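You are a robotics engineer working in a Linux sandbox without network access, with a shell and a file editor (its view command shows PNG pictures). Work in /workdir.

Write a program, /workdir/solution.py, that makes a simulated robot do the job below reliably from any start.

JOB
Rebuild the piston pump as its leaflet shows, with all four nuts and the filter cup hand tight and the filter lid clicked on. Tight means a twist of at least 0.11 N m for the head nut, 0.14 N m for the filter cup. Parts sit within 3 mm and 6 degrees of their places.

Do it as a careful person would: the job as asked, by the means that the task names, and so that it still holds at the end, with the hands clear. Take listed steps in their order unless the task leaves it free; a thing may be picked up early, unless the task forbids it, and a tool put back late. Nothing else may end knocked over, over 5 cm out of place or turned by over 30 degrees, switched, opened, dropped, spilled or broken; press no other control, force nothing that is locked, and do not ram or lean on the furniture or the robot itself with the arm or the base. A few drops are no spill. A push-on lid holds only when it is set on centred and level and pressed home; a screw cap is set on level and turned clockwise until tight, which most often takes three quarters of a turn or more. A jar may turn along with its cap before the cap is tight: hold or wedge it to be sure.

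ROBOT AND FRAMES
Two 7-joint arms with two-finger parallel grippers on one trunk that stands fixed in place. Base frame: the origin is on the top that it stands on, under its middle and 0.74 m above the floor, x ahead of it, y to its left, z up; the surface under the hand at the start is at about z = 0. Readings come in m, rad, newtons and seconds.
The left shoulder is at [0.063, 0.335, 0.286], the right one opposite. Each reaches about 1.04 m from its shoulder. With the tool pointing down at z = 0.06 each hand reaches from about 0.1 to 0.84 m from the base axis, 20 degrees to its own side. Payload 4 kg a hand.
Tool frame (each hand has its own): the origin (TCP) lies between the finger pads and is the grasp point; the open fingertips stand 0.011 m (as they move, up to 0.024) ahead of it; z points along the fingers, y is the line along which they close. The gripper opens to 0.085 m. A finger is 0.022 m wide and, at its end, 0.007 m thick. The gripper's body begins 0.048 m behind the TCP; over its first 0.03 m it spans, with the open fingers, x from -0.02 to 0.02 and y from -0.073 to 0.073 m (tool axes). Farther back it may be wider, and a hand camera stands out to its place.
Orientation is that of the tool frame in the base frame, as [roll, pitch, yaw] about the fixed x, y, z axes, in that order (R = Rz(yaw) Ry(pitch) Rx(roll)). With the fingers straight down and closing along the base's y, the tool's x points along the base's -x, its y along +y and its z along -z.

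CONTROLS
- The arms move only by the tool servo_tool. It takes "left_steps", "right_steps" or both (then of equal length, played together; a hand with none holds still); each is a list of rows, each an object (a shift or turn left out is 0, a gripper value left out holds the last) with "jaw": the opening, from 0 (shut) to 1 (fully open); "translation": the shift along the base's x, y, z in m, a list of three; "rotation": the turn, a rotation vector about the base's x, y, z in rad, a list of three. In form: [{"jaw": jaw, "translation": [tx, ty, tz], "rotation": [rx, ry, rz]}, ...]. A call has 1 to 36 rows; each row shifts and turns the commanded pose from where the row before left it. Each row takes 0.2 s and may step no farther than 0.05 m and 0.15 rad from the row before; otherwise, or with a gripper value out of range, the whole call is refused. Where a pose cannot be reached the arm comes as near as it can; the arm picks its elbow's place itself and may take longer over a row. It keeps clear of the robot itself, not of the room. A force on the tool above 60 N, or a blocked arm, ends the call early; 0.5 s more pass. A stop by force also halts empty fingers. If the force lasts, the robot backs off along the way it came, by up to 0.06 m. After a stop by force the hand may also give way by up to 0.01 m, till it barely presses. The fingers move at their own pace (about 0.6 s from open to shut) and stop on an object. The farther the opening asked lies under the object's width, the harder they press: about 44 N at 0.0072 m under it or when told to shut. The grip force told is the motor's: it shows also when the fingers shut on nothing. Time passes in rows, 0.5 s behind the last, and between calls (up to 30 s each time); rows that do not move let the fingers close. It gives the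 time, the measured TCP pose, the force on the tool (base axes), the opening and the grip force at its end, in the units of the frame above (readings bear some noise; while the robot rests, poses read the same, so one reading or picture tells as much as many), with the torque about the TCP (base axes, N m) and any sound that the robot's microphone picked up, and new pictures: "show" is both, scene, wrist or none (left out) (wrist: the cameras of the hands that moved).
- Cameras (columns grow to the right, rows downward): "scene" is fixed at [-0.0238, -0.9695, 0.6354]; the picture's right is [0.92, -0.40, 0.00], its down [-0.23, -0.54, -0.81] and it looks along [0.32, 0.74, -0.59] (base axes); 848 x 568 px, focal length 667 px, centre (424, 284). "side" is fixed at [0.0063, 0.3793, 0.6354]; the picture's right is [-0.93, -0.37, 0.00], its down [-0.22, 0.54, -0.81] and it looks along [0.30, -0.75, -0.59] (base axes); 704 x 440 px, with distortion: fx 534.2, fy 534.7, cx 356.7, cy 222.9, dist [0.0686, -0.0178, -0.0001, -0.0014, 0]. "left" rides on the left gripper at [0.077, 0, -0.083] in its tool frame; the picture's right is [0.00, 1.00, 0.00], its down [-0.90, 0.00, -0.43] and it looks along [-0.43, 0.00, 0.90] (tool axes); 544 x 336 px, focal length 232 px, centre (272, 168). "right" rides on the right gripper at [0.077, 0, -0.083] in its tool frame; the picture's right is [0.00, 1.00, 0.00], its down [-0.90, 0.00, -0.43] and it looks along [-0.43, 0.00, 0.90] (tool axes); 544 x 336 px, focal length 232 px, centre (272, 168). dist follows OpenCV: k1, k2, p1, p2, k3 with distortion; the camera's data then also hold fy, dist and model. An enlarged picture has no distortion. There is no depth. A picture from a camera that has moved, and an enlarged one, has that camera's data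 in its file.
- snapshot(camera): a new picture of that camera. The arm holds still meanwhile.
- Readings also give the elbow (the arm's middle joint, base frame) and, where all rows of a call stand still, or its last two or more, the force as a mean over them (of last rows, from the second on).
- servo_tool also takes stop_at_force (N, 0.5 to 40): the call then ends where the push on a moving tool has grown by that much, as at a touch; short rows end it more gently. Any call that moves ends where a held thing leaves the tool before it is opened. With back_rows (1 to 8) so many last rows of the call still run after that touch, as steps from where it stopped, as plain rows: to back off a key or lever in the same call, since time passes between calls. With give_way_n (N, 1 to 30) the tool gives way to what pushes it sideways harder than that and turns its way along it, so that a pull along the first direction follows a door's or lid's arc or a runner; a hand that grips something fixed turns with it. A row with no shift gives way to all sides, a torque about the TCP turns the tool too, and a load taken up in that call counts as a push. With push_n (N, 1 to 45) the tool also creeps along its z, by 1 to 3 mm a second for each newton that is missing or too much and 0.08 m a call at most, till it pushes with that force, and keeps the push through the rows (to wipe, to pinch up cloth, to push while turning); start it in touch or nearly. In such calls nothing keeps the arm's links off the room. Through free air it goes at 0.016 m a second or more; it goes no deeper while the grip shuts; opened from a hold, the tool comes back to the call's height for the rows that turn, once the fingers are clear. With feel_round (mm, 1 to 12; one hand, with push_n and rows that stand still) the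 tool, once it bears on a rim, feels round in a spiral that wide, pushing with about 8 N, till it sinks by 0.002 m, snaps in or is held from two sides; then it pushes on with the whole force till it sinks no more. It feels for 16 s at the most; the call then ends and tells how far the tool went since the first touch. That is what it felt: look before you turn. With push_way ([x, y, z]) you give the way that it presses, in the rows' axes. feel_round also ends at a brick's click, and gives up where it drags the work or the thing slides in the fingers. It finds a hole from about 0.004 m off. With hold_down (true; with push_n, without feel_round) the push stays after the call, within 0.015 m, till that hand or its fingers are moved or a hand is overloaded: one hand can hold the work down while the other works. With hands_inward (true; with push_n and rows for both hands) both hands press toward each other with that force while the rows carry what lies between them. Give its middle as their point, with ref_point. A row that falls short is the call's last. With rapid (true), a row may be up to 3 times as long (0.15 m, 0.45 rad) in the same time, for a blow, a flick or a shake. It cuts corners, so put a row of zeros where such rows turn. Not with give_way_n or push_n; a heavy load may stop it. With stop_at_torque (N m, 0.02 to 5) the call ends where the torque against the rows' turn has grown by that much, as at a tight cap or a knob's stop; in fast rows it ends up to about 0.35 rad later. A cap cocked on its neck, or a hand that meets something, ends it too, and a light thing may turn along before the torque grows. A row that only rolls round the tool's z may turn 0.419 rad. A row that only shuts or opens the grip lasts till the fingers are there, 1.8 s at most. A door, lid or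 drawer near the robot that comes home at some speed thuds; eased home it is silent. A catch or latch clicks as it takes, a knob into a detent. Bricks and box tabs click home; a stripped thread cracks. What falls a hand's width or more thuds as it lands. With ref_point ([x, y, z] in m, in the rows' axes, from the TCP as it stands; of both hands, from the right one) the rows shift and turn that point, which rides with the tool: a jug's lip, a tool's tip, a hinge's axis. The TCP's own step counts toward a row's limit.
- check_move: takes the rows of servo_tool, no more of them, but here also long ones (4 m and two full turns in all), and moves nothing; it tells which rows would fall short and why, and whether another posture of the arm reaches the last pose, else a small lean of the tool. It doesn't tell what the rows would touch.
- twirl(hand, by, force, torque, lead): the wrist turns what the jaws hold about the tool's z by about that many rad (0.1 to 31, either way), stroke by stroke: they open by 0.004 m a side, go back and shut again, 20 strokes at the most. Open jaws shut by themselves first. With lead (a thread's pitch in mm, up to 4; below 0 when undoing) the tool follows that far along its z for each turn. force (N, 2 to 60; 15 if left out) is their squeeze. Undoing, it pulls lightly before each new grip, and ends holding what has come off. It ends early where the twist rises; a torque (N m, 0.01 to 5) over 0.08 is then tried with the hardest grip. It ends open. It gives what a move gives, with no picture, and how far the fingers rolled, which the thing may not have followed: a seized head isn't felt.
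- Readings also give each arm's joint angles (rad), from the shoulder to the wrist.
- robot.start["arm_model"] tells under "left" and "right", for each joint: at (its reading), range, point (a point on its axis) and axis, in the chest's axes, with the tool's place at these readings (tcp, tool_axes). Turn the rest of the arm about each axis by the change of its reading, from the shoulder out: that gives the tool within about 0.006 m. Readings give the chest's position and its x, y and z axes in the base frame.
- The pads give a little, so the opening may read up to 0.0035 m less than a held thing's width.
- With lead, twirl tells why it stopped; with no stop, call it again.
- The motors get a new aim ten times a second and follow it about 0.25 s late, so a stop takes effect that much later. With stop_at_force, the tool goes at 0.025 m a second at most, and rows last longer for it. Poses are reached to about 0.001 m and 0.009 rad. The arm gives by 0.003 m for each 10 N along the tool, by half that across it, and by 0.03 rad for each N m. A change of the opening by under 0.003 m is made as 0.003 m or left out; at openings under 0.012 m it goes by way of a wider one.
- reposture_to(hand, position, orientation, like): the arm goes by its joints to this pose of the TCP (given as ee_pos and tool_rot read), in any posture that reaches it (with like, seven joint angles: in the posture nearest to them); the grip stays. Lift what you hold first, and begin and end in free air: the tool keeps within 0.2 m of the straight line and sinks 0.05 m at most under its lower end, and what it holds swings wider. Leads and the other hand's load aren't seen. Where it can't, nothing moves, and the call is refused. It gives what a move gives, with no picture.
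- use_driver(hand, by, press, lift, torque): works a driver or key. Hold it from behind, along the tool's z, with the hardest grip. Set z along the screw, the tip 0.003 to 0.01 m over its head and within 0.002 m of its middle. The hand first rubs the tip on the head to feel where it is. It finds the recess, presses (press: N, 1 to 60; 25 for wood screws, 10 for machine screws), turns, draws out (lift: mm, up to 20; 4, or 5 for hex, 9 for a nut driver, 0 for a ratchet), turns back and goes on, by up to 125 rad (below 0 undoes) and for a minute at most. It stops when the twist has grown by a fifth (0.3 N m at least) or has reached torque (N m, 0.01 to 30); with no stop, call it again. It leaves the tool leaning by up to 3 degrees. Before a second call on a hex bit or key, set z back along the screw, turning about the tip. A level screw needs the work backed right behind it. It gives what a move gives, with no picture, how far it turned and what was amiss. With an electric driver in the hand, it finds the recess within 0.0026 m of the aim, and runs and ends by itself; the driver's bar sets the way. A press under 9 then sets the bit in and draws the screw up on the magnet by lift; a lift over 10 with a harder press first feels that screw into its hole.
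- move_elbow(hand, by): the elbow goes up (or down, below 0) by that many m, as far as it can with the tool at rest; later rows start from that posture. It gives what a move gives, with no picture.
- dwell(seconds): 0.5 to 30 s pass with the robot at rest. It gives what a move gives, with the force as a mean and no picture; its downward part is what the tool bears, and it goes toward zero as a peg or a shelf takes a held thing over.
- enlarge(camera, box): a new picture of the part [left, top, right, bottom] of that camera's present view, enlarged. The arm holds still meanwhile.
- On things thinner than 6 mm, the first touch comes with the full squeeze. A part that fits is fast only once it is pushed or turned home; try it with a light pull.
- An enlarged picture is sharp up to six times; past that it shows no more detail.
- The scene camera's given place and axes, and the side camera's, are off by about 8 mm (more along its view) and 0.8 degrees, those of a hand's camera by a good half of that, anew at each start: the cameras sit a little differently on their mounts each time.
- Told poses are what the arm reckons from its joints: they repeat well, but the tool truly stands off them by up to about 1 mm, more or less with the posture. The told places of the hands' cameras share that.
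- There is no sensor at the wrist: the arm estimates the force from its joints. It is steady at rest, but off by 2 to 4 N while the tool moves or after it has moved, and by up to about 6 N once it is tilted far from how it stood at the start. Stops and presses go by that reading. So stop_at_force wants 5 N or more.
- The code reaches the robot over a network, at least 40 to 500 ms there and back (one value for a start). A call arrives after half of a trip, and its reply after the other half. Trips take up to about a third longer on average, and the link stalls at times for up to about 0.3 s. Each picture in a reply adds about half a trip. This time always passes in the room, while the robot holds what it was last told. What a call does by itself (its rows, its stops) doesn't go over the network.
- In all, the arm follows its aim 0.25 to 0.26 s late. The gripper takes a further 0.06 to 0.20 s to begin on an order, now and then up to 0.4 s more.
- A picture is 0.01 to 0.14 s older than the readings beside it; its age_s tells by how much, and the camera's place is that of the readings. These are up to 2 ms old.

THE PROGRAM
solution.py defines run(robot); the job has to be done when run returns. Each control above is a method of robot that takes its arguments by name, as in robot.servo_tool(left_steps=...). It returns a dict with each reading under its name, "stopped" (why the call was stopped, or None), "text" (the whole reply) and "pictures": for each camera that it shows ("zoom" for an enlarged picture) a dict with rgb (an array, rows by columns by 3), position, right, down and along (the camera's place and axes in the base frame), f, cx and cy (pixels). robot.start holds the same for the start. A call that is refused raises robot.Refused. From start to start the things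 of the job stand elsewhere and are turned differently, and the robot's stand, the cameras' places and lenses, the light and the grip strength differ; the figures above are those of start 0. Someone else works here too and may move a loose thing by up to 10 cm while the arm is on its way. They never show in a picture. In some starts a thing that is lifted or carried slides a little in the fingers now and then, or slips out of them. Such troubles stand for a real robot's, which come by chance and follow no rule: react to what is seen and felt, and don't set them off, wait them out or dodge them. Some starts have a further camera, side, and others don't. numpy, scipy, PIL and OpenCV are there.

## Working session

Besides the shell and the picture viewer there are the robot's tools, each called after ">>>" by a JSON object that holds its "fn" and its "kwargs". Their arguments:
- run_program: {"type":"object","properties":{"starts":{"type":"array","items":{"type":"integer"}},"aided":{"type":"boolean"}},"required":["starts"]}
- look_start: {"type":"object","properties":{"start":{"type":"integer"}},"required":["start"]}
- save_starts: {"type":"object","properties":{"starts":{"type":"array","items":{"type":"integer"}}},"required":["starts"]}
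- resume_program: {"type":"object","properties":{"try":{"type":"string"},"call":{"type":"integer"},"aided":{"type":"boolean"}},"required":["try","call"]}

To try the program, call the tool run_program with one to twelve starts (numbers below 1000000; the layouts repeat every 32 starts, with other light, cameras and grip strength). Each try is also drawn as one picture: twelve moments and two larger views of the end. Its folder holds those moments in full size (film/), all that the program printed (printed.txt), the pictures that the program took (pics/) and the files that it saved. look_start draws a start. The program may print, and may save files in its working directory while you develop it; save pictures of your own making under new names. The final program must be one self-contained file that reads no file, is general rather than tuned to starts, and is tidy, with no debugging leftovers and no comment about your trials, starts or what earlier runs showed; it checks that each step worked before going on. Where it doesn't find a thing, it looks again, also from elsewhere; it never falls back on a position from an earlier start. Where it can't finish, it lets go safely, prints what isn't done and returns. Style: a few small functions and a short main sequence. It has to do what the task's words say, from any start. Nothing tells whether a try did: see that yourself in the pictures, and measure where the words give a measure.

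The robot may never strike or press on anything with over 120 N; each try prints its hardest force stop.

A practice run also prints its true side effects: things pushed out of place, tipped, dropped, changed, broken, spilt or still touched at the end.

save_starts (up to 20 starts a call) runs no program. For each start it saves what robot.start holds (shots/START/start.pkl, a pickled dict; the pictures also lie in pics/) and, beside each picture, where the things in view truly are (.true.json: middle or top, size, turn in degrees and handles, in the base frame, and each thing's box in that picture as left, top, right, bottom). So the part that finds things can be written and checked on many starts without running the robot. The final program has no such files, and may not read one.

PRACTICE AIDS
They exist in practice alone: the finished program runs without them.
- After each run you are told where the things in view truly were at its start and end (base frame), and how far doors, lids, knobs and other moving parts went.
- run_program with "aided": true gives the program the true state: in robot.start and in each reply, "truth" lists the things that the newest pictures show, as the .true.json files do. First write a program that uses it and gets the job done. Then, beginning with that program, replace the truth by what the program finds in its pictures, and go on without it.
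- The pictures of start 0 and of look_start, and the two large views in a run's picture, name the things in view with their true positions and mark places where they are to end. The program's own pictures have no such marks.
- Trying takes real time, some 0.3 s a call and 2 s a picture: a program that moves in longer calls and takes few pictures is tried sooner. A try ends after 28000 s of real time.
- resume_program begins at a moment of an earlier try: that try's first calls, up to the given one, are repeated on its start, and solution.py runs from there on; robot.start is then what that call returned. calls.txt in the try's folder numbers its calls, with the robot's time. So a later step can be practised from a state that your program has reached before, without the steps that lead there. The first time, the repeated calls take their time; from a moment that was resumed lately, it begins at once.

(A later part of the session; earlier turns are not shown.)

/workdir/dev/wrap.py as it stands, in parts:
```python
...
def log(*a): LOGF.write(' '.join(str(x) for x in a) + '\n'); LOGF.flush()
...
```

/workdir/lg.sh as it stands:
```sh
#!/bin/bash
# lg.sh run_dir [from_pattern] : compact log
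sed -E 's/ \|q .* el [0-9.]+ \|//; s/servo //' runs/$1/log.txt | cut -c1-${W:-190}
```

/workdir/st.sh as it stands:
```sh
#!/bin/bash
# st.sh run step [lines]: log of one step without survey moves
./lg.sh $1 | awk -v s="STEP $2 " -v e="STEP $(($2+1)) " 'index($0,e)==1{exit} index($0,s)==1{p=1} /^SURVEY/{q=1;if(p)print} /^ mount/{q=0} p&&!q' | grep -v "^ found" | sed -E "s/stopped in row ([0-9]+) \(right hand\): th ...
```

>>> {"fn": "run_program", "kwargs": {"starts": [78,91,85,97,99,100,101,102,103,104,105,107]}}

```text
start 78: the program ran to its end; ended at 552 s after 246 calls; force stops 0; side effects: none; picture: runs/033_start78/film.png
truly, at the start (base frame, m): finned cylinder middle [0.145, 0.028, 0.022], turned 28.0 degrees; piston middle [0.225, 0.226, 0.033], turned -104.0 degrees; valve plate middle [0.338, 0.084, 0.016], turned -113.0 degrees; disc valve middle [0.33, -0.15, 0.008], turned -63.0 degrees; disc valve middle [0.186, -0.131, 0.008], turned 113.0 degrees; cylinder head middle [0.248, 0.132, 0.018], turned 94.0 degrees; pleated filter middle [0.424, -0.209, 0.013], turned -94.0 degrees; head nut middle [0.44, -0.267, 0.008], turned -109.0 degrees; head nut middle [0.395, -0.305, 0.008], turned -97.0 degrees; head nut middle [0.279, -0.292, 0.007], turned 88.0 degrees; head nut middle [0.408, -0.095, 0.008], turned -7.0 degrees; filter cup middle [-0.013, -0.243, 0.015], turned -105.0 degrees; filter lid middle [0.327, -0.321, 0.009], turned -54.0 degrees; pump leaflet middle [0.554, 0.048, 0.133], turned -92.0 degrees; pump crankcase middle [0.288, -0.055, 0.067], turned -90.0 degrees; pegged nut block middle [0.206, -0.24, 0.009], turned -89.0 degrees
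truly, at the end (base frame, m): finned cylinder middle [0.28, -0.055, 0.072], turned 90.0 degrees; piston middle [0.281, -0.055, 0.057], turned -99.0 degrees; valve plate middle [0.337, -0.02, 0.05], turned -90.0 degrees; disc valve middle [0.33, -0.15, 0.008], turned -63.0 degrees; disc valve middle [0.186, -0.131, 0.008], turned 113.0 degrees; cylinder head middle [0.248, 0.132, 0.018], turned 94.0 degrees; pleated filter middle [0.424, -0.209, 0.013], turned -94.0 degrees; head nut middle [0.44, -0.267, 0.008], turned -109.0 degrees; head nut middle [0.395, -0.305, 0.008], turned -97.0 degrees; head nut middle [0.279, -0.292, 0.007], turned 88.0 degrees; head nut middle [0.408, -0.095, 0.008], turned -7.0 degrees; filter cup middle [-0.013, -0.243, 0.015], turned -105.0 degrees; filter lid middle [0.327, -0.321, 0.009], turned -54.0 degrees; clutch drum middle [0.28, 0.7, 0.026], turned -90.0 degrees; toothed steel ring middle [0.355, 0.53, 0.013], turned -83.0 degrees; clutch leaflet middle [0.563, 0.7, 0.133], turned -90.0 degrees

start 91: the program ran to its end; ended at 1252 s after 603 calls; force stops 0; side effects: none; picture: runs/033_start91/film.png
truly, at the start (base frame, m): finned cylinder middle [0.142, 0.092, 0.022], turned 157.0 degrees; piston middle [0.192, 0.24, 0.033], turned 72.0 degrees; valve plate middle [0.373, 0.083, 0.016], turned -75.0 degrees; disc valve middle [0.136, 0.0, 0.008], turned 160.0 degrees; disc valve middle [0.141, -0.059, 0.008], turned -47.0 degrees; cylinder head middle [0.267, 0.092, 0.018], turned 125.0 degrees; pleated filter middle [0.405, -0.32, 0.013], turned -87.0 degrees; head nut middle [0.026, -0.189, 0.008], turned -49.0 degrees; head nut middle [0.182, -0.008, 0.008], turned -78.0 degrees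; head nut middle [0.39, 0.008, 0.008], turned -143.0 degrees; head nut middle [0.243, -0.388, 0.008], turned -55.0 degrees; filter cup middle [0.4, -0.183, 0.015], turned 117.0 degrees; filter lid middle [0.481, -0.364, 0.009], turned 179.0 degrees; pump leaflet middle [0.561, -0.076, 0.133], turned -89.0 degrees; light switch rocker middle [0.686, -0.25, 0.453], turned to 7.0 degrees (shut -7.0, open 7.0); short plate rest middle [0.373, 0.083, 0.006], turned -75.0 degrees
truly, at the end (base frame, m): finned cylinder middle [0.281, -0.054, 0.072], turned 90.0 degrees; piston middle [0.281, -0.055, 0.057], turned 58.0 degrees; valve plate middle [0.281, -0.054, 0.098], turned -90.0 degrees; disc valve middle [0.281, -0.043, 0.106], turned 118.0 degrees; disc valve middle [0.281, -0.066, 0.106], turned -70.0 degrees; cylinder head middle [0.281, -0.055, 0.119], turned 90.0 degrees; pleated filter middle [0.405, -0.32, 0.013], turned -87.0 degrees; head nut middle [0.026, -0.189, 0.008], turned -49.0 degrees; head nut middle [0.299, -0.025, 0.13], turned -157.0 degrees; head nut middle [0.261, -0.025, 0.13], turned -149.0 degrees; head nut middle [0.299, -0.085, 0.13], turned -149.0 degrees; filter cup middle [0.4, -0.183, 0.015], turned 117.0 degrees; filter lid middle [0.481, -0.364, 0.009], turned 179.0 degrees; clutch drum middle [0.28, 0.7, 0.026], turned -90.0 degrees; toothed steel ring middle [0.355, 0.53, 0.013], turned -83.0 degrees; clutch leaflet middle [0.563, 0.7, 0.133], turned -90.0 degrees
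truly, parts that move: light switch rocker turns from -7 (shut) to 7 (open) degrees: 7 at the start, 7 to 7 on the way, 7 at the end

start 85: the program ran to its end; ended at 1372 s after 712 calls; force stops 0; side effects: none; picture: runs/033_start85/film.png
truly, at the start (base frame, m): finned cylinder middle [0.191, 0.008, 0.022], turned -86.0 degrees; piston middle [0.49, 0.181, 0.033], turned -1.0 degrees; valve plate middle [0.431, 0.041, 0.016], turned -119.0 degrees; disc valve middle [0.404, -0.434, 0.008], turned 158.0 degrees; disc valve middle [0.46, -0.212, 0.008], turned 49.0 degrees; cylinder head middle [0.27, 0.096, 0.018], turned 96.0 degrees; pleated filter middle [0.216, -0.109, 0.013], turned 79.0 degrees; head nut middle [0.453, -0.426, 0.008], turned 60.0 degrees; head nut middle [0.326, -0.24, 0.008], turned -90.0 degrees; head nut middle [0.486, -0.437, 0.008], turned -91.0 degrees; head nut middle [0.486, -0.145, 0.008], turned -64.0 degrees; filter cup middle [0.386, -0.261, 0.015], turned -97.0 degrees; filter lid middle [0.015, -0.222, 0.009], turned -18.0 degrees; pump leaflet middle [0.614, -0.105, 0.133], turned -90.0 degrees; short plate rest middle [0.431, 0.041, 0.006], turned -119.0 degrees; pump crankcase middle [0.338, -0.105, 0.067], turned -90.0 degrees
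truly, at the end (base frame, m): finned cylinder middle [0.329, -0.105, 0.072], turned -90.0 degrees; piston middle [0.329, -0.105, 0.057], turned -10.0 degrees; valve plate middle [0.33, -0.105, 0.098], turned -90.0 degrees; disc valve middle [0.329, -0.094, 0.106], turned 169.0 degrees; disc valve middle [0.329, -0.117, 0.106], turned 50.0 degrees; cylinder head middle [0.33, -0.105, 0.119], turned 90.0 degrees; pleated filter middle [0.33, -0.105, 0.152], turned -15.0 degrees; head nut middle [0.349, -0.135, 0.13], turned -27.0 degrees; head nut middle [0.311, -0.075, 0.13], turned 154.0 degrees; head nut middle [0.349, -0.075, 0.13], turned -153.0 degrees; head nut middle [0.311, -0.135, 0.13], turned -150.0 degrees; filter cup middle [0.33, -0.105, 0.143], turned -72.0 degrees; filter lid middle [0.33, -0.105, 0.162], turned -168.0 degrees; pump crankcase middle [0.338, -0.105, 0.067], turned -90.0 degrees; short plate rest middle [0.431, 0.041, 0.006], turned -118.0 degrees; pump leaflet middle [0.614, -0.105, 0.133], turned -90.0 degrees
truly, parts that move: light switch rocker turns from -7 (shut) to 7 (open) degrees: 7 at the start, 7 to 7 on the way, 7 at the end

start 97: the program ran to its end; ended at 4946 s after 6041 calls; force stops 0; side effects: none; picture: runs/033_start97/film.png
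truly, at the start (base frame, m): finned cylinder middle [0.19, -0.115, 0.022], turned 114.0 degrees; piston middle [0.445, 0.123, 0.033], turned 93.0 degrees; valve plate middle [0.383, -0.072, 0.016], turned -107.0 degrees; disc valve middle [0.451, -0.16, 0.008], turned -179.0 degrees; disc valve middle [0.312, -0.027, 0.008], turned 80.0 degrees; cylinder head middle [0.191, 0.012, 0.018], turned 46.0 degrees; pleated filter middle [0.374, -0.325, 0.013], turned -94.0 degrees; head nut middle [0.151, -0.412, 0.008], turned 87.0 degrees; head nut middle [0.254, -0.425, 0.019], turned -19.0 degrees; head nut middle [0.212, -0.352, 0.008], turned -151.0 degrees; head nut middle [0.183, -0.222, 0.008], turned -26.0 degrees; filter cup middle [0.457, -0.22, 0.015], turned 67.0 degrees; filter lid middle [0.449, -0.333, 0.009], turned -164.0 degrees; pump leaflet middle [0.614, -0.205, 0.133], turned -90.0 degrees; pegged nut block middle [0.264, -0.428, 0.009], turned -80.0 degrees; short plate rest middle [0.383, -0.072, 0.006], turned -107.0 degrees
truly, at the end (base frame, m): finned cylinder middle [0.315, -0.214, 0.072], turned 104.0 degrees; piston middle [0.315, -0.215, 0.057], turned 112.0 degrees; valve plate middle [0.315, -0.214, 0.098], turned -76.0 degrees; disc valve middle [0.317, -0.226, 0.106], turned -147.0 degrees; disc valve middle [0.313, -0.204, 0.106], turned 94.0 degrees; cylinder head middle [0.315, -0.214, 0.12], turned 104.0 degrees; pleated filter middle [0.374, -0.325, 0.013], turned -94.0 degrees; head nut middle [0.289, -0.191, 0.135], turned -131.0 degrees; head nut middle [0.254, -0.425, 0.019], turned -19.0 degrees; head nut middle [0.212, -0.352, 0.008], turned -151.0 degrees; head nut middle [0.183, -0.222, 0.008], turned -26.0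 degrees; filter cup middle [0.457, -0.22, 0.015], turned 67.0 degrees; filter lid middle [0.449, -0.333, 0.009], turned -164.0 degrees; pump crankcase middle [0.323, -0.213, 0.067], turned -76.0 degrees; pegged nut block middle [0.264, -0.428, 0.009], turned -80.0 degrees; short plate rest middle [0.384, -0.072, 0.006], turned -107.0 degrees

start 99: the program ran to its end; ended at 1210 s after 629 calls; force stops 0; side effects: none; picture: runs/033_start99/film.png
truly, at the start (base frame, m): finned cylinder middle [0.407, -0.084, 0.022], turned -95.0 degrees; piston middle [0.42, 0.081, 0.033], turned 78.0 degrees; valve plate middle [0.259, 0.085, 0.016], turned -119.0 degrees; disc valve middle [0.144, 0.015, 0.008], turned -29.0 degrees; disc valve middle [0.145, -0.383, 0.008], turned 124.0 degrees; cylinder head middle [0.072, 0.134, 0.018], turned 162.0 degrees; pleated filter middle [0.363, -0.199, 0.013], turned -179.0 degrees; head nut middle [0.429, -0.153, 0.008], turned 166.0 degrees; head nut middle [0.373, -0.383, 0.008], turned -25.0 degrees; head nut middle [0.406, -0.278, 0.008], turned -166.0 degrees; head nut middle [0.424, -0.351, 0.008], turned 28.0 degrees; filter cup middle [0.416, 0.007, 0.015], turned -169.0 degrees; filter lid middle [0.289, -0.371, 0.009], turned 179.0 degrees; pump leaflet middle [0.564, -0.055, 0.133], turned -90.0 degrees; light switch rocker middle [0.686, -0.25, 0.453], turned to 7.0 degrees (shut -7.0, open 7.0); pump crankcase middle [0.288, -0.055, 0.067], turned -90.0 degrees
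truly, at the end (base frame, m): finned cylinder middle [0.281, -0.055, 0.072], turned -90.0 degrees; piston middle [0.281, -0.055, 0.057], turned 80.0 degrees; valve plate middle [0.281, -0.055, 0.098], turned -90.0 degrees; disc valve middle [0.281, -0.043, 0.106], turned -32.0 degrees; cylinder head middle [0.28, -0.054, 0.119], turned 90.0 degrees; pleated filter middle [0.28, -0.055, 0.152], turned -88.0 degrees; head nut middle [0.261, -0.025, 0.13], turned 159.0 degrees; head nut middle [0.261, -0.085, 0.13], turned -27.0 degrees; head nut middle [0.299, -0.085, 0.13], turned 159.0 degrees; head nut middle [0.299, -0.025, 0.13], turned 33.0 degrees; filter cup middle [0.28, -0.054, 0.143], turned -152.0 degrees; filter lid middle [0.28, -0.054, 0.162], turned -91.0 degrees; pump crankcase middle [0.288, -0.055, 0.067], turned -90.0 degrees; short plate rest middle [0.259, 0.085, 0.006], turned -119.0 degrees; pegged nut block middle [0.205, -0.245, 0.009], turned -90.0 degrees; pump leaflet middle [0.562, 0.053, 0.133], turned -83.0 degrees
truly, parts that move: light switch rocker turns from -7 (shut) to 7 (open) degrees: 7 at the start, 7 to 7 on the way, 7 at the end

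start 100: the program ran to its end; ended at 1273 s after 678 calls; force stops 0; side effects: none; picture: runs/033_start100/film.png
truly, at the start (base frame, m): finned cylinder middle [0.192, -0.064, 0.022], turned -126.0 degrees; piston middle [0.377, 0.229, 0.033], turned -178.0 degrees; valve plate middle [0.351, 0.052, 0.016], turned -86.0 degrees; disc valve middle [0.435, -0.009, 0.008], turned 79.0 degrees; disc valve middle [0.393, -0.348, 0.008], turned -52.0 degrees; cylinder head middle [0.199, 0.092, 0.018], turned -12.0 degrees; pleated filter middle [0.554, -0.339, 0.013], turned -21.0 degrees; head nut middle [0.266, -0.196, 0.008], turned 151.0 degrees; head nut middle [0.221, -0.173, 0.008], turned -69.0 degrees; head nut middle [0.186, -0.157, 0.008], turned 66.0 degrees; head nut middle [0.446, -0.144, 0.008], turned -127.0 degrees; filter cup middle [0.4, -0.213, 0.015], turned -178.0 degrees; filter lid middle [0.388, -0.403, 0.009], turned -92.0 degrees; pump leaflet middle [0.596, -0.06, 0.133], turned -94.0 degrees; short plate rest middle [0.351, 0.052, 0.006], turned -86.0 degrees; pump crankcase middle [0.338, -0.105, 0.067], turned -90.0 degrees
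truly, at the end (base frame, m): finned cylinder middle [0.329, -0.105, 0.072], turned -90.0 degrees; piston middle [0.329, -0.104, 0.057], turned -164.0 degrees; valve plate middle [0.329, -0.105, 0.098], turned -90.0 degrees; disc valve middle [0.329, -0.116, 0.106], turned 75.0 degrees; disc valve middle [0.329, -0.093, 0.106], turned -52.0 degrees; cylinder head middle [0.33, -0.105, 0.119], turned -90.0 degrees; pleated filter middle [0.331, -0.105, 0.152], turned -75.0 degrees; head nut middle [0.311, -0.135, 0.13], turned 142.0 degrees; head nut middle [0.349, -0.135, 0.13], turned -28.0 degrees; head nut middle [0.349, -0.075, 0.13], turned 26.0 degrees; head nut middle [0.311, -0.075, 0.13], turned 154.0 degrees; filter cup middle [0.33, -0.105, 0.143], turned -158.0 degrees; filter lid middle [0.33, -0.105, 0.162], turned -89.0 degrees; pump crankcase middle [0.338, -0.105, 0.067], turned -90.0 degrees; short plate rest middle [0.351, 0.052, 0.006], turned -86.0 degrees; pump leaflet middle [0.596, -0.06, 0.133], turned -94.0 degrees

start 101: the program ran to its end; ended at 469 s after 217 calls; force stops 0; side effects: none; picture: runs/033_start101/film.png
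truly, at the start (base frame, m): finned cylinder middle [0.45, -0.346, 0.022], turned 68.0 degrees; piston middle [0.227, -0.152, 0.033], turned -34.0 degrees; valve plate middle [0.372, -0.033, 0.016], turned -90.0 degrees; disc valve middle [0.367, -0.314, 0.008], turned -128.0 degrees; disc valve middle [0.222, -0.087, 0.008], turned -47.0 degrees; cylinder head middle [0.159, 0.0, 0.018], turned -50.0 degrees; pleated filter middle [0.491, -0.487, 0.013], turned 132.0 degrees; head nut middle [0.339, -0.445, 0.008], turned 41.0 degrees; head nut middle [0.314, -0.538, 0.008], turned -159.0 degrees; head nut middle [0.307, -0.076, 0.008], turned 128.0 degrees; head nut middle [0.247, -0.265, 0.008], turned 139.0 degrees; filter cup middle [0.155, -0.148, 0.015], turned -13.0 degrees; filter lid middle [0.395, -0.502, 0.009], turned -90.0 degrees; piston block middle [0.395, 0.057, 0.016], turned -90.0 degrees; pump leaflet middle [0.614, -0.205, 0.133], turned -90.0 degrees; short plate rest middle [0.372, -0.033, 0.006], turned -90.0 degrees
truly, at the end (base frame, m): finned cylinder middle [0.331, -0.205, 0.072], turned 90.0 degrees; piston middle [0.245, -0.108, 0.019], turned -21.0 degrees; valve plate middle [0.372, -0.033, 0.016], turned -90.0 degrees; disc valve middle [0.367, -0.314, 0.008], turned -128.0 degrees; disc valve middle [0.222, -0.087, 0.008], turned -47.0 degrees; cylinder head middle [0.159, 0.0, 0.018], turned -50.0 degrees; pleated filter middle [0.491, -0.487, 0.013], turned 132.0 degrees; head nut middle [0.339, -0.445, 0.008], turned 41.0 degrees; head nut middle [0.314, -0.538, 0.008], turned -159.0 degrees; head nut middle [0.307, -0.076, 0.008], turned 128.0 degrees; head nut middle [0.247, -0.265, 0.008], turned 139.0 degrees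; filter cup middle [0.155, -0.148, 0.015], turned -13.0 degrees; filter lid middle [0.395, -0.502, 0.009], turned -90.0 degrees; friction plate middle [0.26, 0.718, 0.014], turned -90.0 degrees; long plate rest middle [0.26, 0.79, 0.006], turned -90.0 degrees; clutch leaflet middle [0.614, 0.55, 0.133], turned -90.0 degrees

start 102: the program ran to its end; ended at 1664 s after 801 calls; force stops 0; side effects: none; picture: runs/033_start102/film.png
truly, at the start (base frame, m): finned cylinder middle [0.119, -0.116, 0.022], turned 149.0 degrees; piston middle [0.504, 0.059, 0.033], turned -40.0 degrees; valve plate middle [0.419, -0.07, 0.016], turned -103.0 degrees; disc valve middle [0.25, -0.151, 0.008], turned 65.0 degrees; disc valve middle [0.457, -0.164, 0.008], turned -52.0 degrees; cylinder head middle [0.19, 0.076, 0.018], turned -12.0 degrees; pleated filter middle [0.146, -0.463, 0.013], turned 128.0 degrees; head nut middle [0.182, -0.407, 0.008], turned 29.0 degrees; head nut middle [0.487, -0.357, 0.008], turned 172.0 degrees; head nut middle [0.482, -0.294, 0.008], turned 23.0 degrees; head nut middle [0.421, -0.298, 0.008], turned 116.0 degrees; filter cup middle [0.115, -0.229, 0.015], turned 174.0 degrees; filter lid middle [0.365, -0.489, 0.009], turned -118.0 degrees; pump leaflet middle [0.614, -0.205, 0.133], turned -90.0 degrees; light switch rocker middle [0.736, -0.4, 0.453], turned to 7.0 degrees (shut -7.0, open 7.0); short plate rest middle [0.419, -0.07, 0.006], turned -103.0 degrees
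truly, at the end (base frame, m): finned cylinder middle [0.33, -0.204, 0.072], turned 90.0 degrees; piston middle [0.33, -0.205, 0.057], turned -147.0 degrees; valve plate middle [0.33, -0.205, 0.098], turned -90.0 degrees; disc valve middle [0.33, -0.193, 0.106], turned 10.0 degrees; disc valve middle [0.33, -0.216, 0.106], turned 120.0 degrees; cylinder head middle [0.331, -0.204, 0.119], turned -90.0 degrees; pleated filter middle [0.33, -0.204, 0.152], turned 84.0 degrees; head nut middle [0.349, -0.235, 0.13], turned 103.0 degrees; head nut middle [0.349, -0.175, 0.13], turned -144.0 degrees; head nut middle [0.311, -0.175, 0.13], turned -18.0 degrees; head nut middle [0.311, -0.235, 0.13], turned 98.0 degrees; filter cup middle [0.331, -0.204, 0.143], turned -105.0 degrees; filter lid middle [0.331, -0.204, 0.162], turned -133.0 degrees; pump crankcase middle [0.338, -0.205, 0.067], turned -90.0 degrees; short plate rest middle [0.419, -0.07, 0.006], turned -103.0 degrees; pump leaflet middle [0.614, -0.205, 0.133], turned -90.0 degrees
truly, parts that move: light switch rocker turns from -7 (shut) to 7 (open) degrees: 7 at the start, 7 to 7 on the way, 7 at the end

start 103: the program ran to its end; ended at 1556 s after 799 calls; force stops 0; side effects: none; picture: runs/033_start103/film.png
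truly, at the start (base frame, m): finned cylinder middle [0.152, -0.125, 0.022], turned 157.0 degrees; piston middle [0.32, 0.144, 0.033], turned -167.0 degrees; valve plate middle [0.417, 0.044, 0.016], turned -106.0 degrees; disc valve middle [0.219, -0.408, 0.008], turned 53.0 degrees; disc valve middle [0.31, 0.024, 0.008], turned -37.0 degrees; cylinder head middle [0.232, 0.116, 0.018], turned 17.0 degrees; pleated filter middle [0.604, -0.399, 0.013], turned 17.0 degrees; head nut middle [0.167, -0.261, 0.008], turned 51.0 degrees; head nut middle [0.352, -0.303, 0.008], turned 162.0 degrees; head nut middle [0.439, -0.044, 0.008], turned -151.0 degrees; head nut middle [0.454, -0.125, 0.008], turned -48.0 degrees; filter cup middle [0.156, 0.004, 0.015], turned -110.0 degrees; filter lid middle [0.423, -0.322, 0.009], turned 128.0 degrees; pump leaflet middle [0.608, -0.105, 0.133], turned -93.0 degrees; pump crankcase middle [0.338, -0.105, 0.067], turned -90.0 degrees; light switch rocker middle [0.736, -0.3, 0.453], turned to 7.0 degrees (shut -7.0, open 7.0)
truly, at the end (base frame, m): finned cylinder middle [0.33, -0.105, 0.072], turned -89.0 degrees; piston middle [0.33, -0.104, 0.057], turned -168.0 degrees; valve plate middle [0.33, -0.105, 0.098], turned -89.0 degrees; disc valve middle [0.33, -0.116, 0.106], turned 11.0 degrees; disc valve middle [0.33, -0.093, 0.106], turned -105.0 degrees; cylinder head middle [0.33, -0.105, 0.119], turned 91.0 degrees; pleated filter middle [0.33, -0.105, 0.152], turned -15.0 degrees; head nut middle [0.311, -0.075, 0.13], turned -25.0 degrees; head nut middle [0.349, -0.075, 0.13], turned 85.0 degrees; head nut middle [0.311, -0.135, 0.13], turned -90.0 degrees; head nut middle [0.349, -0.135, 0.13], turned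 -145.0 degrees; filter cup middle [0.33, -0.105, 0.143], turned -144.0 degrees; filter lid middle [0.33, -0.105, 0.162], turned 125.0 degrees; pump crankcase middle [0.338, -0.105, 0.067], turned -90.0 degrees; short plate rest middle [0.417, 0.044, 0.006], turned -106.0 degrees; pump leaflet middle [0.608, -0.105, 0.133], turned -93.0 degrees
truly, parts that move: light switch rocker turns from -7 (shut) to 7 (open) degrees: 7 at the start, 7 to 7 on the way, 7 at the end

start 104: the program ran to its end; ended at 1122 s after 609 calls; force stops 0; side effects: none; picture: runs/033_start104/film.png
truly, at the start (base frame, m): finned cylinder middle [0.085, -0.128, 0.022], turned 171.0 degrees; piston middle [0.155, 0.006, 0.033], turned 84.0 degrees; valve plate middle [0.409, 0.037, 0.016], turned -107.0 degrees; disc valve middle [0.378, -0.077, 0.008], turned -19.0 degrees; disc valve middle [0.445, -0.224, 0.008], turned -123.0 degrees; cylinder head middle [0.205, 0.143, 0.018], turned 143.0 degrees; pleated filter middle [0.419, -0.129, 0.013], turned 100.0 degrees; head nut middle [0.177, -0.147, 0.008], turned -118.0 degrees; head nut middle [0.388, -0.275, 0.008], turned 122.0 degrees; head nut middle [0.137, -0.248, 0.008], turned -164.0 degrees; head nut middle [0.225, -0.38, 0.008], turned -71.0 degrees; filter cup middle [0.352, -0.203, 0.015], turned 87.0 degrees; filter lid middle [0.324, -0.327, 0.009], turned -26.0 degrees; pump leaflet middle [0.568, -0.067, 0.133], turned -90.0 degrees; pump crankcase middle [0.288, -0.055, 0.067], turned -90.0 degrees; light switch rocker middle [0.686, -0.25, 0.453], turned to 7.0 degrees (shut -7.0, open 7.0)
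truly, at the end (base frame, m): finned cylinder middle [0.28, -0.055, 0.072], turned -89.0 degrees; piston middle [0.28, -0.055, 0.057], turned 84.0 degrees; valve plate middle [0.28, -0.055, 0.098], turned -90.0 degrees; disc valve middle [0.28, -0.066, 0.106], turned 70.0 degrees; disc valve middle [0.28, -0.044, 0.106], turned 163.0 degrees; cylinder head middle [0.28, -0.055, 0.119], turned 90.0 degrees; pleated filter middle [0.28, -0.054, 0.152], turned 144.0 degrees; head nut middle [0.299, -0.025, 0.13], turned -151.0 degrees; head nut middle [0.261, -0.085, 0.13], turned 91.0 degrees; head nut middle [0.261, -0.025, 0.13], turned 96.0 degrees; head nut middle [0.299, -0.085, 0.13], turned -144.0 degrees; filter cup middle [0.28, -0.055, 0.143], turned 95.0 degrees; filter lid middle [0.28, -0.055, 0.162], turned -28.0 degrees; pump crankcase middle [0.288, -0.055, 0.067], turned -90.0 degrees; short plate rest middle [0.409, 0.037, 0.006], turned -107.0 degrees; pump leaflet middle [0.568, -0.067, 0.133], turned -90.0 degrees
truly, parts that move: light switch rocker turns from -7 (shut) to 7 (open) degrees: 7 at the start, 7 to 7 on the way, 7 at the end

start 105: the program ran to its end; ended at 1205 s after 631 calls; force stops 0; side effects: none; picture: runs/033_start105/film.png
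truly, at the start (base frame, m): finned cylinder middle [0.171, -0.041, 0.022], turned 148.0 degrees; piston middle [0.251, 0.086, 0.033], turned 170.0 degrees; valve plate middle [0.434, 0.008, 0.016], turned -64.0 degrees; disc valve middle [0.32, -0.464, 0.008], turned -80.0 degrees; disc valve middle [0.314, -0.008, 0.008], turned 17.0 degrees; cylinder head middle [0.189, -0.177, 0.018], turned 123.0 degrees; pleated filter middle [0.446, -0.291, 0.013], turned 54.0 degrees; head nut middle [0.213, -0.256, 0.008], turned -100.0 degrees; head nut middle [0.327, -0.345, 0.008], turned -158.0 degrees; head nut middle [0.267, -0.455, 0.019], turned -120.0 degrees; head nut middle [0.149, -0.418, 0.008], turned -128.0 degrees; filter cup middle [0.47, -0.409, 0.015], turned 15.0 degrees; filter lid middle [0.388, -0.432, 0.009], turned -76.0 degrees; pump leaflet middle [0.601, -0.123, 0.133], turned -88.0 degrees; short plate rest middle [0.434, 0.008, 0.006], turned -64.0 degrees; pump crankcase middle [0.338, -0.155, 0.067], turned -90.0 degrees
truly, at the end (base frame, m): finned cylinder middle [0.33, -0.155, 0.072], turned 90.0 degrees; piston middle [0.33, -0.155, 0.057], turned 155.0 degrees; valve plate middle [0.33, -0.155, 0.098], turned -90.0 degrees; disc valve middle [0.33, -0.166, 0.106], turned -144.0 degrees; disc valve middle [0.33, -0.144, 0.106], turned -31.0 degrees; cylinder head middle [0.33, -0.155, 0.119], turned 89.0 degrees; pleated filter middle [0.33, -0.155, 0.152], turned -8.0 degrees; head nut middle [0.349, -0.125, 0.13], turned 152.0 degrees; head nut middle [0.349, -0.185, 0.13], turned 161.0 degrees; head nut middle [0.311, -0.185, 0.13], turned -86.0 degrees; head nut middle [0.311, -0.125, 0.13], turned -82.0 degrees; filter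 cup middle [0.33, -0.155, 0.143], turned -53.0 degrees; filter lid middle [0.33, -0.155, 0.162], turned -75.0 degrees; pump crankcase middle [0.338, -0.155, 0.067], turned -90.0 degrees; pump leaflet middle [0.601, -0.123, 0.133], turned -88.0 degrees; short plate rest middle [0.434, 0.008, 0.006], turned -64.0 degrees

start 107: the program ran to its end; ended at 1357 s after 614 calls; force stops 0; side effects: none; picture: runs/033_start107/film.png
truly, at the start (base frame, m): finned cylinder middle [0.404, -0.096, 0.022], turned 71.0 degrees; piston middle [0.301, 0.123, 0.033], turned -7.0 degrees; valve plate middle [0.218, 0.088, 0.016], turned -61.0 degrees; disc valve middle [0.117, -0.208, 0.008], turned -170.0 degrees; disc valve middle [0.098, -0.034, 0.008], turned 159.0 degrees; cylinder head middle [0.185, -0.117, 0.018], turned -90.0 degrees; pleated filter middle [0.255, -0.365, 0.013], turned 50.0 degrees; head nut middle [0.417, -0.28, 0.008], turned 120.0 degrees; head nut middle [0.111, -0.161, 0.008], turned -93.0 degrees; head nut middle [0.145, -0.045, 0.008], turned 15.0 degrees; head nut middle [0.187, -0.384, 0.008], turned 150.0 degrees; filter cup middle [0.347, -0.219, 0.015], turned -83.0 degrees; filter lid middle [0.369, -0.335, 0.009], turned 179.0 degrees; pump leaflet middle [0.564, -0.055, 0.133], turned -90.0 degrees; light switch rocker middle [0.686, -0.25, 0.453], turned to 7.0 degrees (shut -7.0, open 7.0); pump crankcase middle [0.288, -0.055, 0.067], turned -90.0 degrees
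truly, at the end (base frame, m): finned cylinder middle [0.28, -0.054, 0.072], turned 90.0 degrees; piston middle [0.28, -0.054, 0.057], turned -18.0 degrees; valve plate middle [0.28, -0.054, 0.098], turned -90.0 degrees; disc valve middle [0.28, -0.066, 0.106], turned -150.0 degrees; disc valve middle [0.28, -0.042, 0.106], turned -102.0 degrees; cylinder head middle [0.281, -0.055, 0.119], turned -90.0 degrees; pleated filter middle [0.28, -0.054, 0.152], turned 151.0 degrees; head nut middle [0.299, -0.085, 0.13], turned 102.0 degrees; head nut middle [0.261, -0.025, 0.13], turned -80.0 degrees; head nut middle [0.299, -0.025, 0.13], turned -26.0 degrees; head nut middle [0.261, -0.085, 0.13], turned -145.0 degrees; filter cup middle [0.281, -0.055, 0.143], turned -62.0 degrees; filter lid middle [0.281, -0.055, 0.162], turned 179.0 degrees; pump crankcase middle [0.288, -0.055, 0.067], turned -90.0 degrees; short plate rest middle [0.218, 0.088, 0.006], turned -61.0 degrees; pump leaflet middle [0.564, -0.055, 0.133], turned -90.0 degrees
truly, parts that move: light switch rocker turns from -7 (shut) to 7 (open) degrees: 7 at the start, 7 to 7 on the way, 7 at the end; door turns from 0 (shut) to 100 (open) degrees: 0 at the start, 0 to 0 on the way, 0 at the end
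```

```bash
cd /workdir; cat > tr.sh <<'EOF'
#!/bin/bash
for d in runs/$1_*; do echo "== ${d#runs/}: $(grep -E "^STEP|PRINT|CRASH|Error|REFUSED|END" $d/log.txt | awk '/^STEP/{s=$2;next} /^END/{print;next} {print "["s"]",$0}' | sed 's/PRINT //; s/Trouble: //' | cut -c1-90 | uniq -c | sed -E 's/^ +1 //; s/^ +//' | tr '\n' ' ')"; done
EOF
chmod +x tr.sh; ./tr.sh 033; grep -h -B3 "left the fingers" runs/033*/log.txt | grep -E "#|left" | sed -E 's/ \|q .* el [0-9.]+ \|//; s/servo//' | cut -c1-170
```

```text
== 033_start100: [6] the head nut could not be gripped for turning. 2 [7] the head nut could not be gripped for turning. 2 [8] the head nut could not be gripped for turning. 2 [9] the head nut could not be gripped for turning. [9] the head nut does not get tight. END real 1905 
== 033_start101: [1] the piston is not where it was seen. 6 [1] the hand finds no way to the place. [1] Stopped: the piston could not be fitted. Not done: piston, valve plate, disc valve, di END real 667 
== 033_start102: [1] the piston is not where it was seen. 2 [2] the valve plate was not recognised in the fingers. [4] the disc valve does not go into its place. [6] the head nut could not be gripped for turning. 2 [7] the head nut could not be gripped for turning. 3 [8] the head nut could not be gripped for turning. 2 [9] the head nut could not be gripped for turning. END real 2199 
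== 033_start103: [0] the finned cylinder left the fingers. [5] the cylinder head is not where it was seen. 2 [6] the head nut could not be gripped for turning. 2 [7] the head nut could not be gripped for turning. 2 [8] the head nut could not be gripped for turning. 2 [9] the head nut could not be gripped for turning. END real 2183 
== 033_start104: [6] the head nut could not be gripped for turning. [7] the head nut could not be gripped for turning. [8] the head nut could not be gripped for turning. [9] the head nut could not be gripped for turning. END real 1732 
== 033_start105: [6] the head nut could not be gripped for turning. 2 [7] the head nut could not be gripped for turning. 2 [8] the head nut could not be gripped for turning. [9] the head nut could not be gripped for turning. END real 1819 
== 033_start107: [6] the head nut could not be gripped for turning. 2 [7] the head nut could not be gripped for turning. [8] the head nut could not be gripped for turning. [9] the head nut could not be gripped for turning. END real 1898 
== 033_start78: [2] the valve plate left the fingers. 6 [2] no valve plate was found. [2] Stopped: the valve plate could not be fitted. Not done: valve plate, disc valve, disc  END real 724 
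== 033_start85: 2 [1] the piston is not where it was seen. [6] the hand finds no way to the place. [6] the head nut could not be gripped for turning. [7] the head nut could not be gripped for turning. [8] the head nut could not be gripped for turning. [9] the head nut could not be gripped for turning. END real 2032 
== 033_start91: [6] the hand finds no way to the place. 2 [6] the head nut could not be gripped for turning. 3 [7] the head nut could not be gripped for turning. 3 [8] the head nut could not be gripped for turning. 5 [9] the hand finds no way to the place. [9] the hand's way was blocked. [9] the hand finds no way to the place. [9] Stopped: the head nut could not be fitted. Not done: head nut, filter cup, pleated fil END real 1725 
== 033_start97: [6] CRASH Traceback (most recent call last): [6]     if time.time() - T0 > LIMIT: raise TimeoutError('real time limit') [6] TimeoutError: real time limit END real 3600 
== 033_start99: 2 [6] the head nut could not be gripped for turning. 2 [7] the head nut could not be gripped for turning. 2 [8] the head nut could not be gripped for turning. 2 [9] the head nut could not be gripped for turning. END real 1865 
  #56 116.0  6 {'stop_at_force': 8} [170.  -86.3  44.1] F [0.0, -0.1, 1.1] Mz 0.17 w 68.3 0.1
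  #57 117.4  2  [170.  -86.5  44.2] F [0.4, 0.3, 1.0] Mz 0.24 w 56.1 24.9
  #58 118.8  3  [170.1 -86.8  84.2] F [-0.1, -0.1, -0.9] Mz 0.29 w 44.5 0.1 stopped in row 3 (right hand): the held thing left the tool; the commanded pose is now the mea
PRINT Trouble: the finned cylinder left the fingers.
  #92 177.4  2  [337.7  83.5  32.9] F [1.3, 1.1, -1.3] Mz 0.14 w 55.9 27.5
  #93 178.8  3  [337.5  82.9  72.8] F [0.8, 1.8, -3.3] Mz 0.23 w 55.9 27.6
  #95 181.2  8  [302.  -52.8 172.5] F [-1.0, 1.5, -0.8] Mz -0.06 w 44.4 0.0 stopped in row 7 (right hand): the held thing left the tool; the commanded pose is now the mea
PRINT Trouble: the valve plate left the fingers.
```

```bash
cd /workdir; W=175 ./st.sh 033_start104 6 200 | tail -n +22 | sed -E 's/ F \[/ F[/' | cut -c1-130 | head -75; W=150 ./st.sh 033_start97 6 70 | tail -n +22 | cut -c1-110 | head -30
```

```text
 #224 304.7 9 sf7 [261.3 -33.5 161.8] F[1.1, 0.2, -0.3] Mz 0.1 w 13.0 24.8
 #225 306.0 5 sf7 [261.2 -33.1 159.9] F[1.0, -0.7, -1.0] Mz -0.02 w 13.0 24.8 STOP4 force
 fit 71 measure_load [259.83 -24.46 127.83] yaw -89.7 tilt [-0.28 -0.15] score 0.61 off [-0.29 -0.89 0.03]
 #227 307.4 2 [261.2 -33.1 159.9] F[0.9, -0.8, -0.7] Mz -0.03 w 22.3 0.1
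 #229 310.5 12 [260.4 -24.8 209.2] F[0.0, 0.6, 0.1] Mz -0.01 w 22.3 0.1
 fit 72 measure_pump [278.97 -54.54 0. ] yaw 90.4 tilt [0. 0.] score 0.59 
 fit 73 seen_on_pump [259.55 -24.38 128.43] yaw 90.1 tilt [0. 0.] score 0.69 
 #231 313.1 8 [260.7 -24.4 209.3] F[1.6, -0.7, -0.5] Mz -0.11 w 25.2 0.2
 #232 315.6 2 sf12 [258.5 -24.5 160. ] F[0.3, -0.7, 0.1] Mz -0.12 w 25.2 0.0
 #233 317.0 2 [258.5 -24. 160. ] F[1.5, 0.5, -0.4] Mz -0.05 w 13.0 25.0
 #234 321.8 21 [260.5 -27.1 159.5] F[5.8, -3.9, -0.4] Mz 0.03 w 13.0 24.6
 #235 323.4 2 [260.5 -27.1 159.5] F[1.5, 1.2, -0.4] Mz 0.04 w 24.5 0.0
 #236 329.1 25 [258.8 -24.3 160.4] F[0.6, 0.4, -0.8] Mz -0.08 w 24.5 0.1
 #237 330.3 2 [259.6 -25.5 160.5] F[1.8, -2.7, 0.1] Mz -0.03 w 13.0 24.9
 #238 336.1 25 [260.4 -25.9 159.4] F[5.2, -3.5, -0.1] Mz -0.02 w 13.3 24.8
 #239 337.7 2 [260.4 -25.9 159.3] F[0.7, -0.6, -0.2] Mz -0.05 w 24.5 0.2
 #240 343.3 25 [258.7 -24.1 160.4] F[0.0, -1.9, -0.8] Mz 0.0 w 24.5 0.1
 #241 344.5 2 [259.2 -25.7 160.2] F[1.0, -3.4, 0.5] Mz -0.14 w 13.0 24.9
 #242 350.1 25 [260.6 -26.2 159.4] F[6.6, -4.4, 1.4] Mz -0.03 w 13.0 24.2
 #243 351.7 2 [260.6 -26.2 159.4] F[1.2, 0.0, 1.5] Mz -0.02 w 25.2 0.1
 #244 357.3 25 [258.8 -24.3 160.6] F[0.1, -0.5, -1.0] Mz 0.0 w 25.2 0.1
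 #245 358.7 2 [259.5 -25.8 160.6] F[1.2, -2.8, 0.3] Mz -0.04 w 13.0 24.9
 #246 364.3 25 [260.2 -26.2 159.8] F[5.6, -3.7, -1.6] Mz -0.12 w 13.0 24.8
 #247 365.9 2 [260.2 -26.2 159.8] F[-0.8, 1.2, -1.7] Mz -0.11 w 25.2 0.1
 #248 371.5 25 [258. -24.3 160.1] F[0.4, 0.3, -1.2] Mz -0.2 w 25.2 0.0
 #249 372.9 2 [258.9 -25.9 160.5] F[0.9, -2.3, -0.1] Mz 0.18 w 13.0 24.5
 #250 378.6 25 [260.2 -26.8 159.9] F[4.9, -3.8, 0.8] Mz 0.03 w 13.3 25.2
 #251 380.2 2 [260.2 -26.8 159.9] F[1.2, 0.6, 1.2] Mz 0.01 w 25.2 0.0
 #252 385.8 25 [258.5 -24.1 160. ] F[2.5, 0.3, 0.2] Mz -0.29 w 25.2 0.0
 #253 386.9 2 [259.3 -25.7 160.3] F[4.5, -1.4, 0.9] Mz 0.06 w 13.0 25.1
 #254 392.5 25 [260.3 -26.2 159.7] F[4.8, -4.2, 0.2] Mz 0.11 w 13.3 25.1
 #255 394.1 2 [260.3 -26.2 159.7] F[-1.1, 0.5, 0.3] Mz -0.05 w 25.2 0.1
 #256 399.7 25 [258.6 -24.9 161. ] F[0.4, -0.4, 0.1] Mz -0.04 w 25.2 0.1
 #257 400.9 2 [258.9 -25.9 160.7] F[1.8, -2.7, 1.2] Mz -0.17 w 13.0 24.3
 #258 406.5 25 [260.3 -26.7 159.8] F[4.2, -4.6, -0.2] Mz 0.05 w 13.0 24.7
 #259 408.3 2 [260.3 -26.7 159.8] F[0.0, 0.1, -0.5] Mz 0.08 w 25.2 0.0
 #260 413.9 25 [258.5 -24.5 160.4] F[-0.7, 0.0, -0.8] Mz 0.08 w 25.2 0.0
 #261 415.3 2 [258.4 -23.7 162.3] F[0.7, 1.1, 3.4] Mz 0.03 w 0.0 15.1
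 #262 416.9 2 [258.3 -24. 162.2] F[1.7, 1.0, -1.0] Mz 0.02 w 24.8 0.1
PRINT Trouble: the head nut could not be gripped for turning.
 #263 417.9 2 [258.3 -24.5 207.7] F[0.0, 0.0, -0.3] Mz -0.15 w 24.8 0.0
 fit 74 measure_pump [279.51 -54.91 0. ] yaw 90.5 tilt [0. 0.] score 0.52 
 fit 75 seen_on_pump [259.62 -25.2 123.31] yaw 86.4 tilt [0. 0.] score 0.68 
 #265 420.4 8 [259.5 -24.6 207.4] F[-0.2, 0.1, -1.2] Mz -0.02 w 24.8 0.1
 #266 423.0 2 sf12 [259.6 -25.5 157.8] F[0.6, 0.5, -1.5] Mz 0.03 w 24.8 0.1
 #267 424.4 2 [260. -24.5 158. ] F[1.4, 3.2, -1.9] Mz -0.1 w 13.0 24.9
 #268 429.2 21 [260.5 -25.7 157.7] F[3.7, 1.2, -0.4] Mz 0.02 w 14.8 24.2
 #269 430.6 2 [260.5 -25.7 157.7] F[0.7, -0.5, -0.4] Mz 0.0 w 24.8 0.1
 #270 431.6 2 [259.5 -25.3 209.6] F[0.5, -0.3, -0.7] Mz -0.06 w 24.8 0.1
 fit 76 measure_pump [279.48 -54.51 0. ] yaw 90.4 tilt [0. 0.] score 0.50 
 fit 77 seen_on_pump [260.1 -24.55 121.88] yaw 126.7 tilt [0. 0.] score 0.76 
 fit 57 recognise [ 149.72 -411.21 1.92] yaw -2.9 tilt [0. 0.] score 0.87 
 #206 331.1 34 [ 144. -420. 177.9] F [3.6, -1.7, -0.8] Mz 0.47 w 25.5 0.0
 #207 335.1 2 sf14 [ 143.7 -419.2 90.4] F [2.6, -2.3, -0.9] Mz 0.38 w 25.5 0.1
 fit hover head nut [ 150.45 -411.22 -0.2 ] yaw -2.6 tilt [0. 0.] moved [ 0.52 -0.04 0. ] score 0.80 SIDE 0 ['
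 fit 58 recognise [ 150.39 -411.24 1.46] yaw -2.8 tilt [0. 0.] score 0.83 
 #210 337.1 2 [ 145.8 -421.3 55.4] F [2.3, -0.8, -0.6] Mz 0.19 w 25.5 0.1
 #211 338.9 6 sf8 [ 145.5 -421.4 30.6] F [2.8, -0.9, -0.3] Mz 0.44 w 25.5 0.0
 #212 340.3 2 [ 145.5 -421.4 30.7] F [2.8, -1.0, -0.1] Mz 0.45 w 12.7 43.5
 #213 341.5 3 [ 145.4 -421.7 71.3] F [3.5, -0.6, -1.1] Mz 0.37 w 12.7 43.9
 #215 345.5 16 [ 310. -235.7 189.5] F [1.8, -1.2, -0.6] Mz 0.19 w 12.7 43.8
 #216 346.5 1 sf14 [ 310.4 -235.6 183.7] F [2.2, -1.5, -1.1] Mz 0.25 w 12.7 44.5
 fit 59 measure_load [ 309.91 -224.12 152.65] yaw -90.0 tilt [-0.36 0.46] score 0.80 off [ 0.04 -0.14 0.04]
 fit 60 measure_pump [ 330.23 -204.74 0. ] yaw 90.3 tilt [0. 0.] score 0.58 
 #219 347.9 2 [ 311.4 -187.2 183.5] F [1.4, -2.5, -1.7] Mz 0.23 w 12.7 44.2
 #220 349.0 1 sf10 [ 310.9 -186.7 168.8] F [1.5, -1.9, -1.5] Mz 0.28 w 12.7 43.5
 fit 61 measure_load [ 310.27 -175.05 137.92] yaw -89.9 tilt [ 0.21 -0.1 ] score 0.81 off [ 0.03 -0.12 0.04]
 #222 350.0 1 [ 312.5 -186.2 168.7] F [1.5, -2.2, -1.7] Mz 0.22 w 12.7 43.4
 fit 62 measure_load [ 311.89 -174.84 137.89] yaw -89.8 tilt [-0.38 0.29] score 0.81 off [ 0.02 -0.1 0.04]
 #224 351.0 1 [ 312.3 -186.5 168.6] F [1.4, -2.1, -1.1] Mz 0.19 w 12.7 44.0
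 fit 63 measure_load [ 311.48 -175.05 137.61] yaw -89.4 tilt [0.19 0.08] score 0.81 off [ 0.03 -0.11 0.03]
 #226 352.1 1 [ 311.5 -186.8 169.1] F [1.9, -1.1, -0.9] Mz 0.18 w 12.7 43.9
 fit 64 measure_load [ 310.63 -174.97 138.21] yaw -89.8 tilt [ 0.15 -0.05] score 0.82 off [ 0.03 -0.12 0.04]
 #228 354.7 9 sf7 [ 311. -186.5 161.1] F [1.9, -0.6, -0.5] Mz 0.23 w 12.7 43.6
 #229 356.2 6 sf7 [ 311. -186.1 158.4] F [1.1, 0.2, -0.1] Mz 0.2 w 12.7 44.0 STOP4 force
 fit 65 measure_load [ 310.24 -174.5 127.53] yaw -89.7 tilt [ 0.39 -0.04] score 0.84 off [-0.02 -0.07 0.04]
 #231 357.6 2 [ 311. -186.2 158.4] F [1.5, -0.8, -0.5] Mz 0.17 w 22.0 0.0
 #233 361.8 15 [ 311.3 -175.4 209. ] F [1.4, 0.7, -0.8] Mz 0.06 w 22.0 0.1
 fit 66 measure_pump [ 330.05 -204.04 0. ] yaw 90.2 tilt [0. 0.] score 0.57 
 fit 67 seen_on_pump [ 310.56 -173.79 128.51] yaw 89.8 tilt [0. 0.] score 0.71 
 #235 364.3 8 [ 310.8 -174.1 209. ] F [1.1, 0.0, -0.8] Mz 0.09 w 25.3 0.0
```

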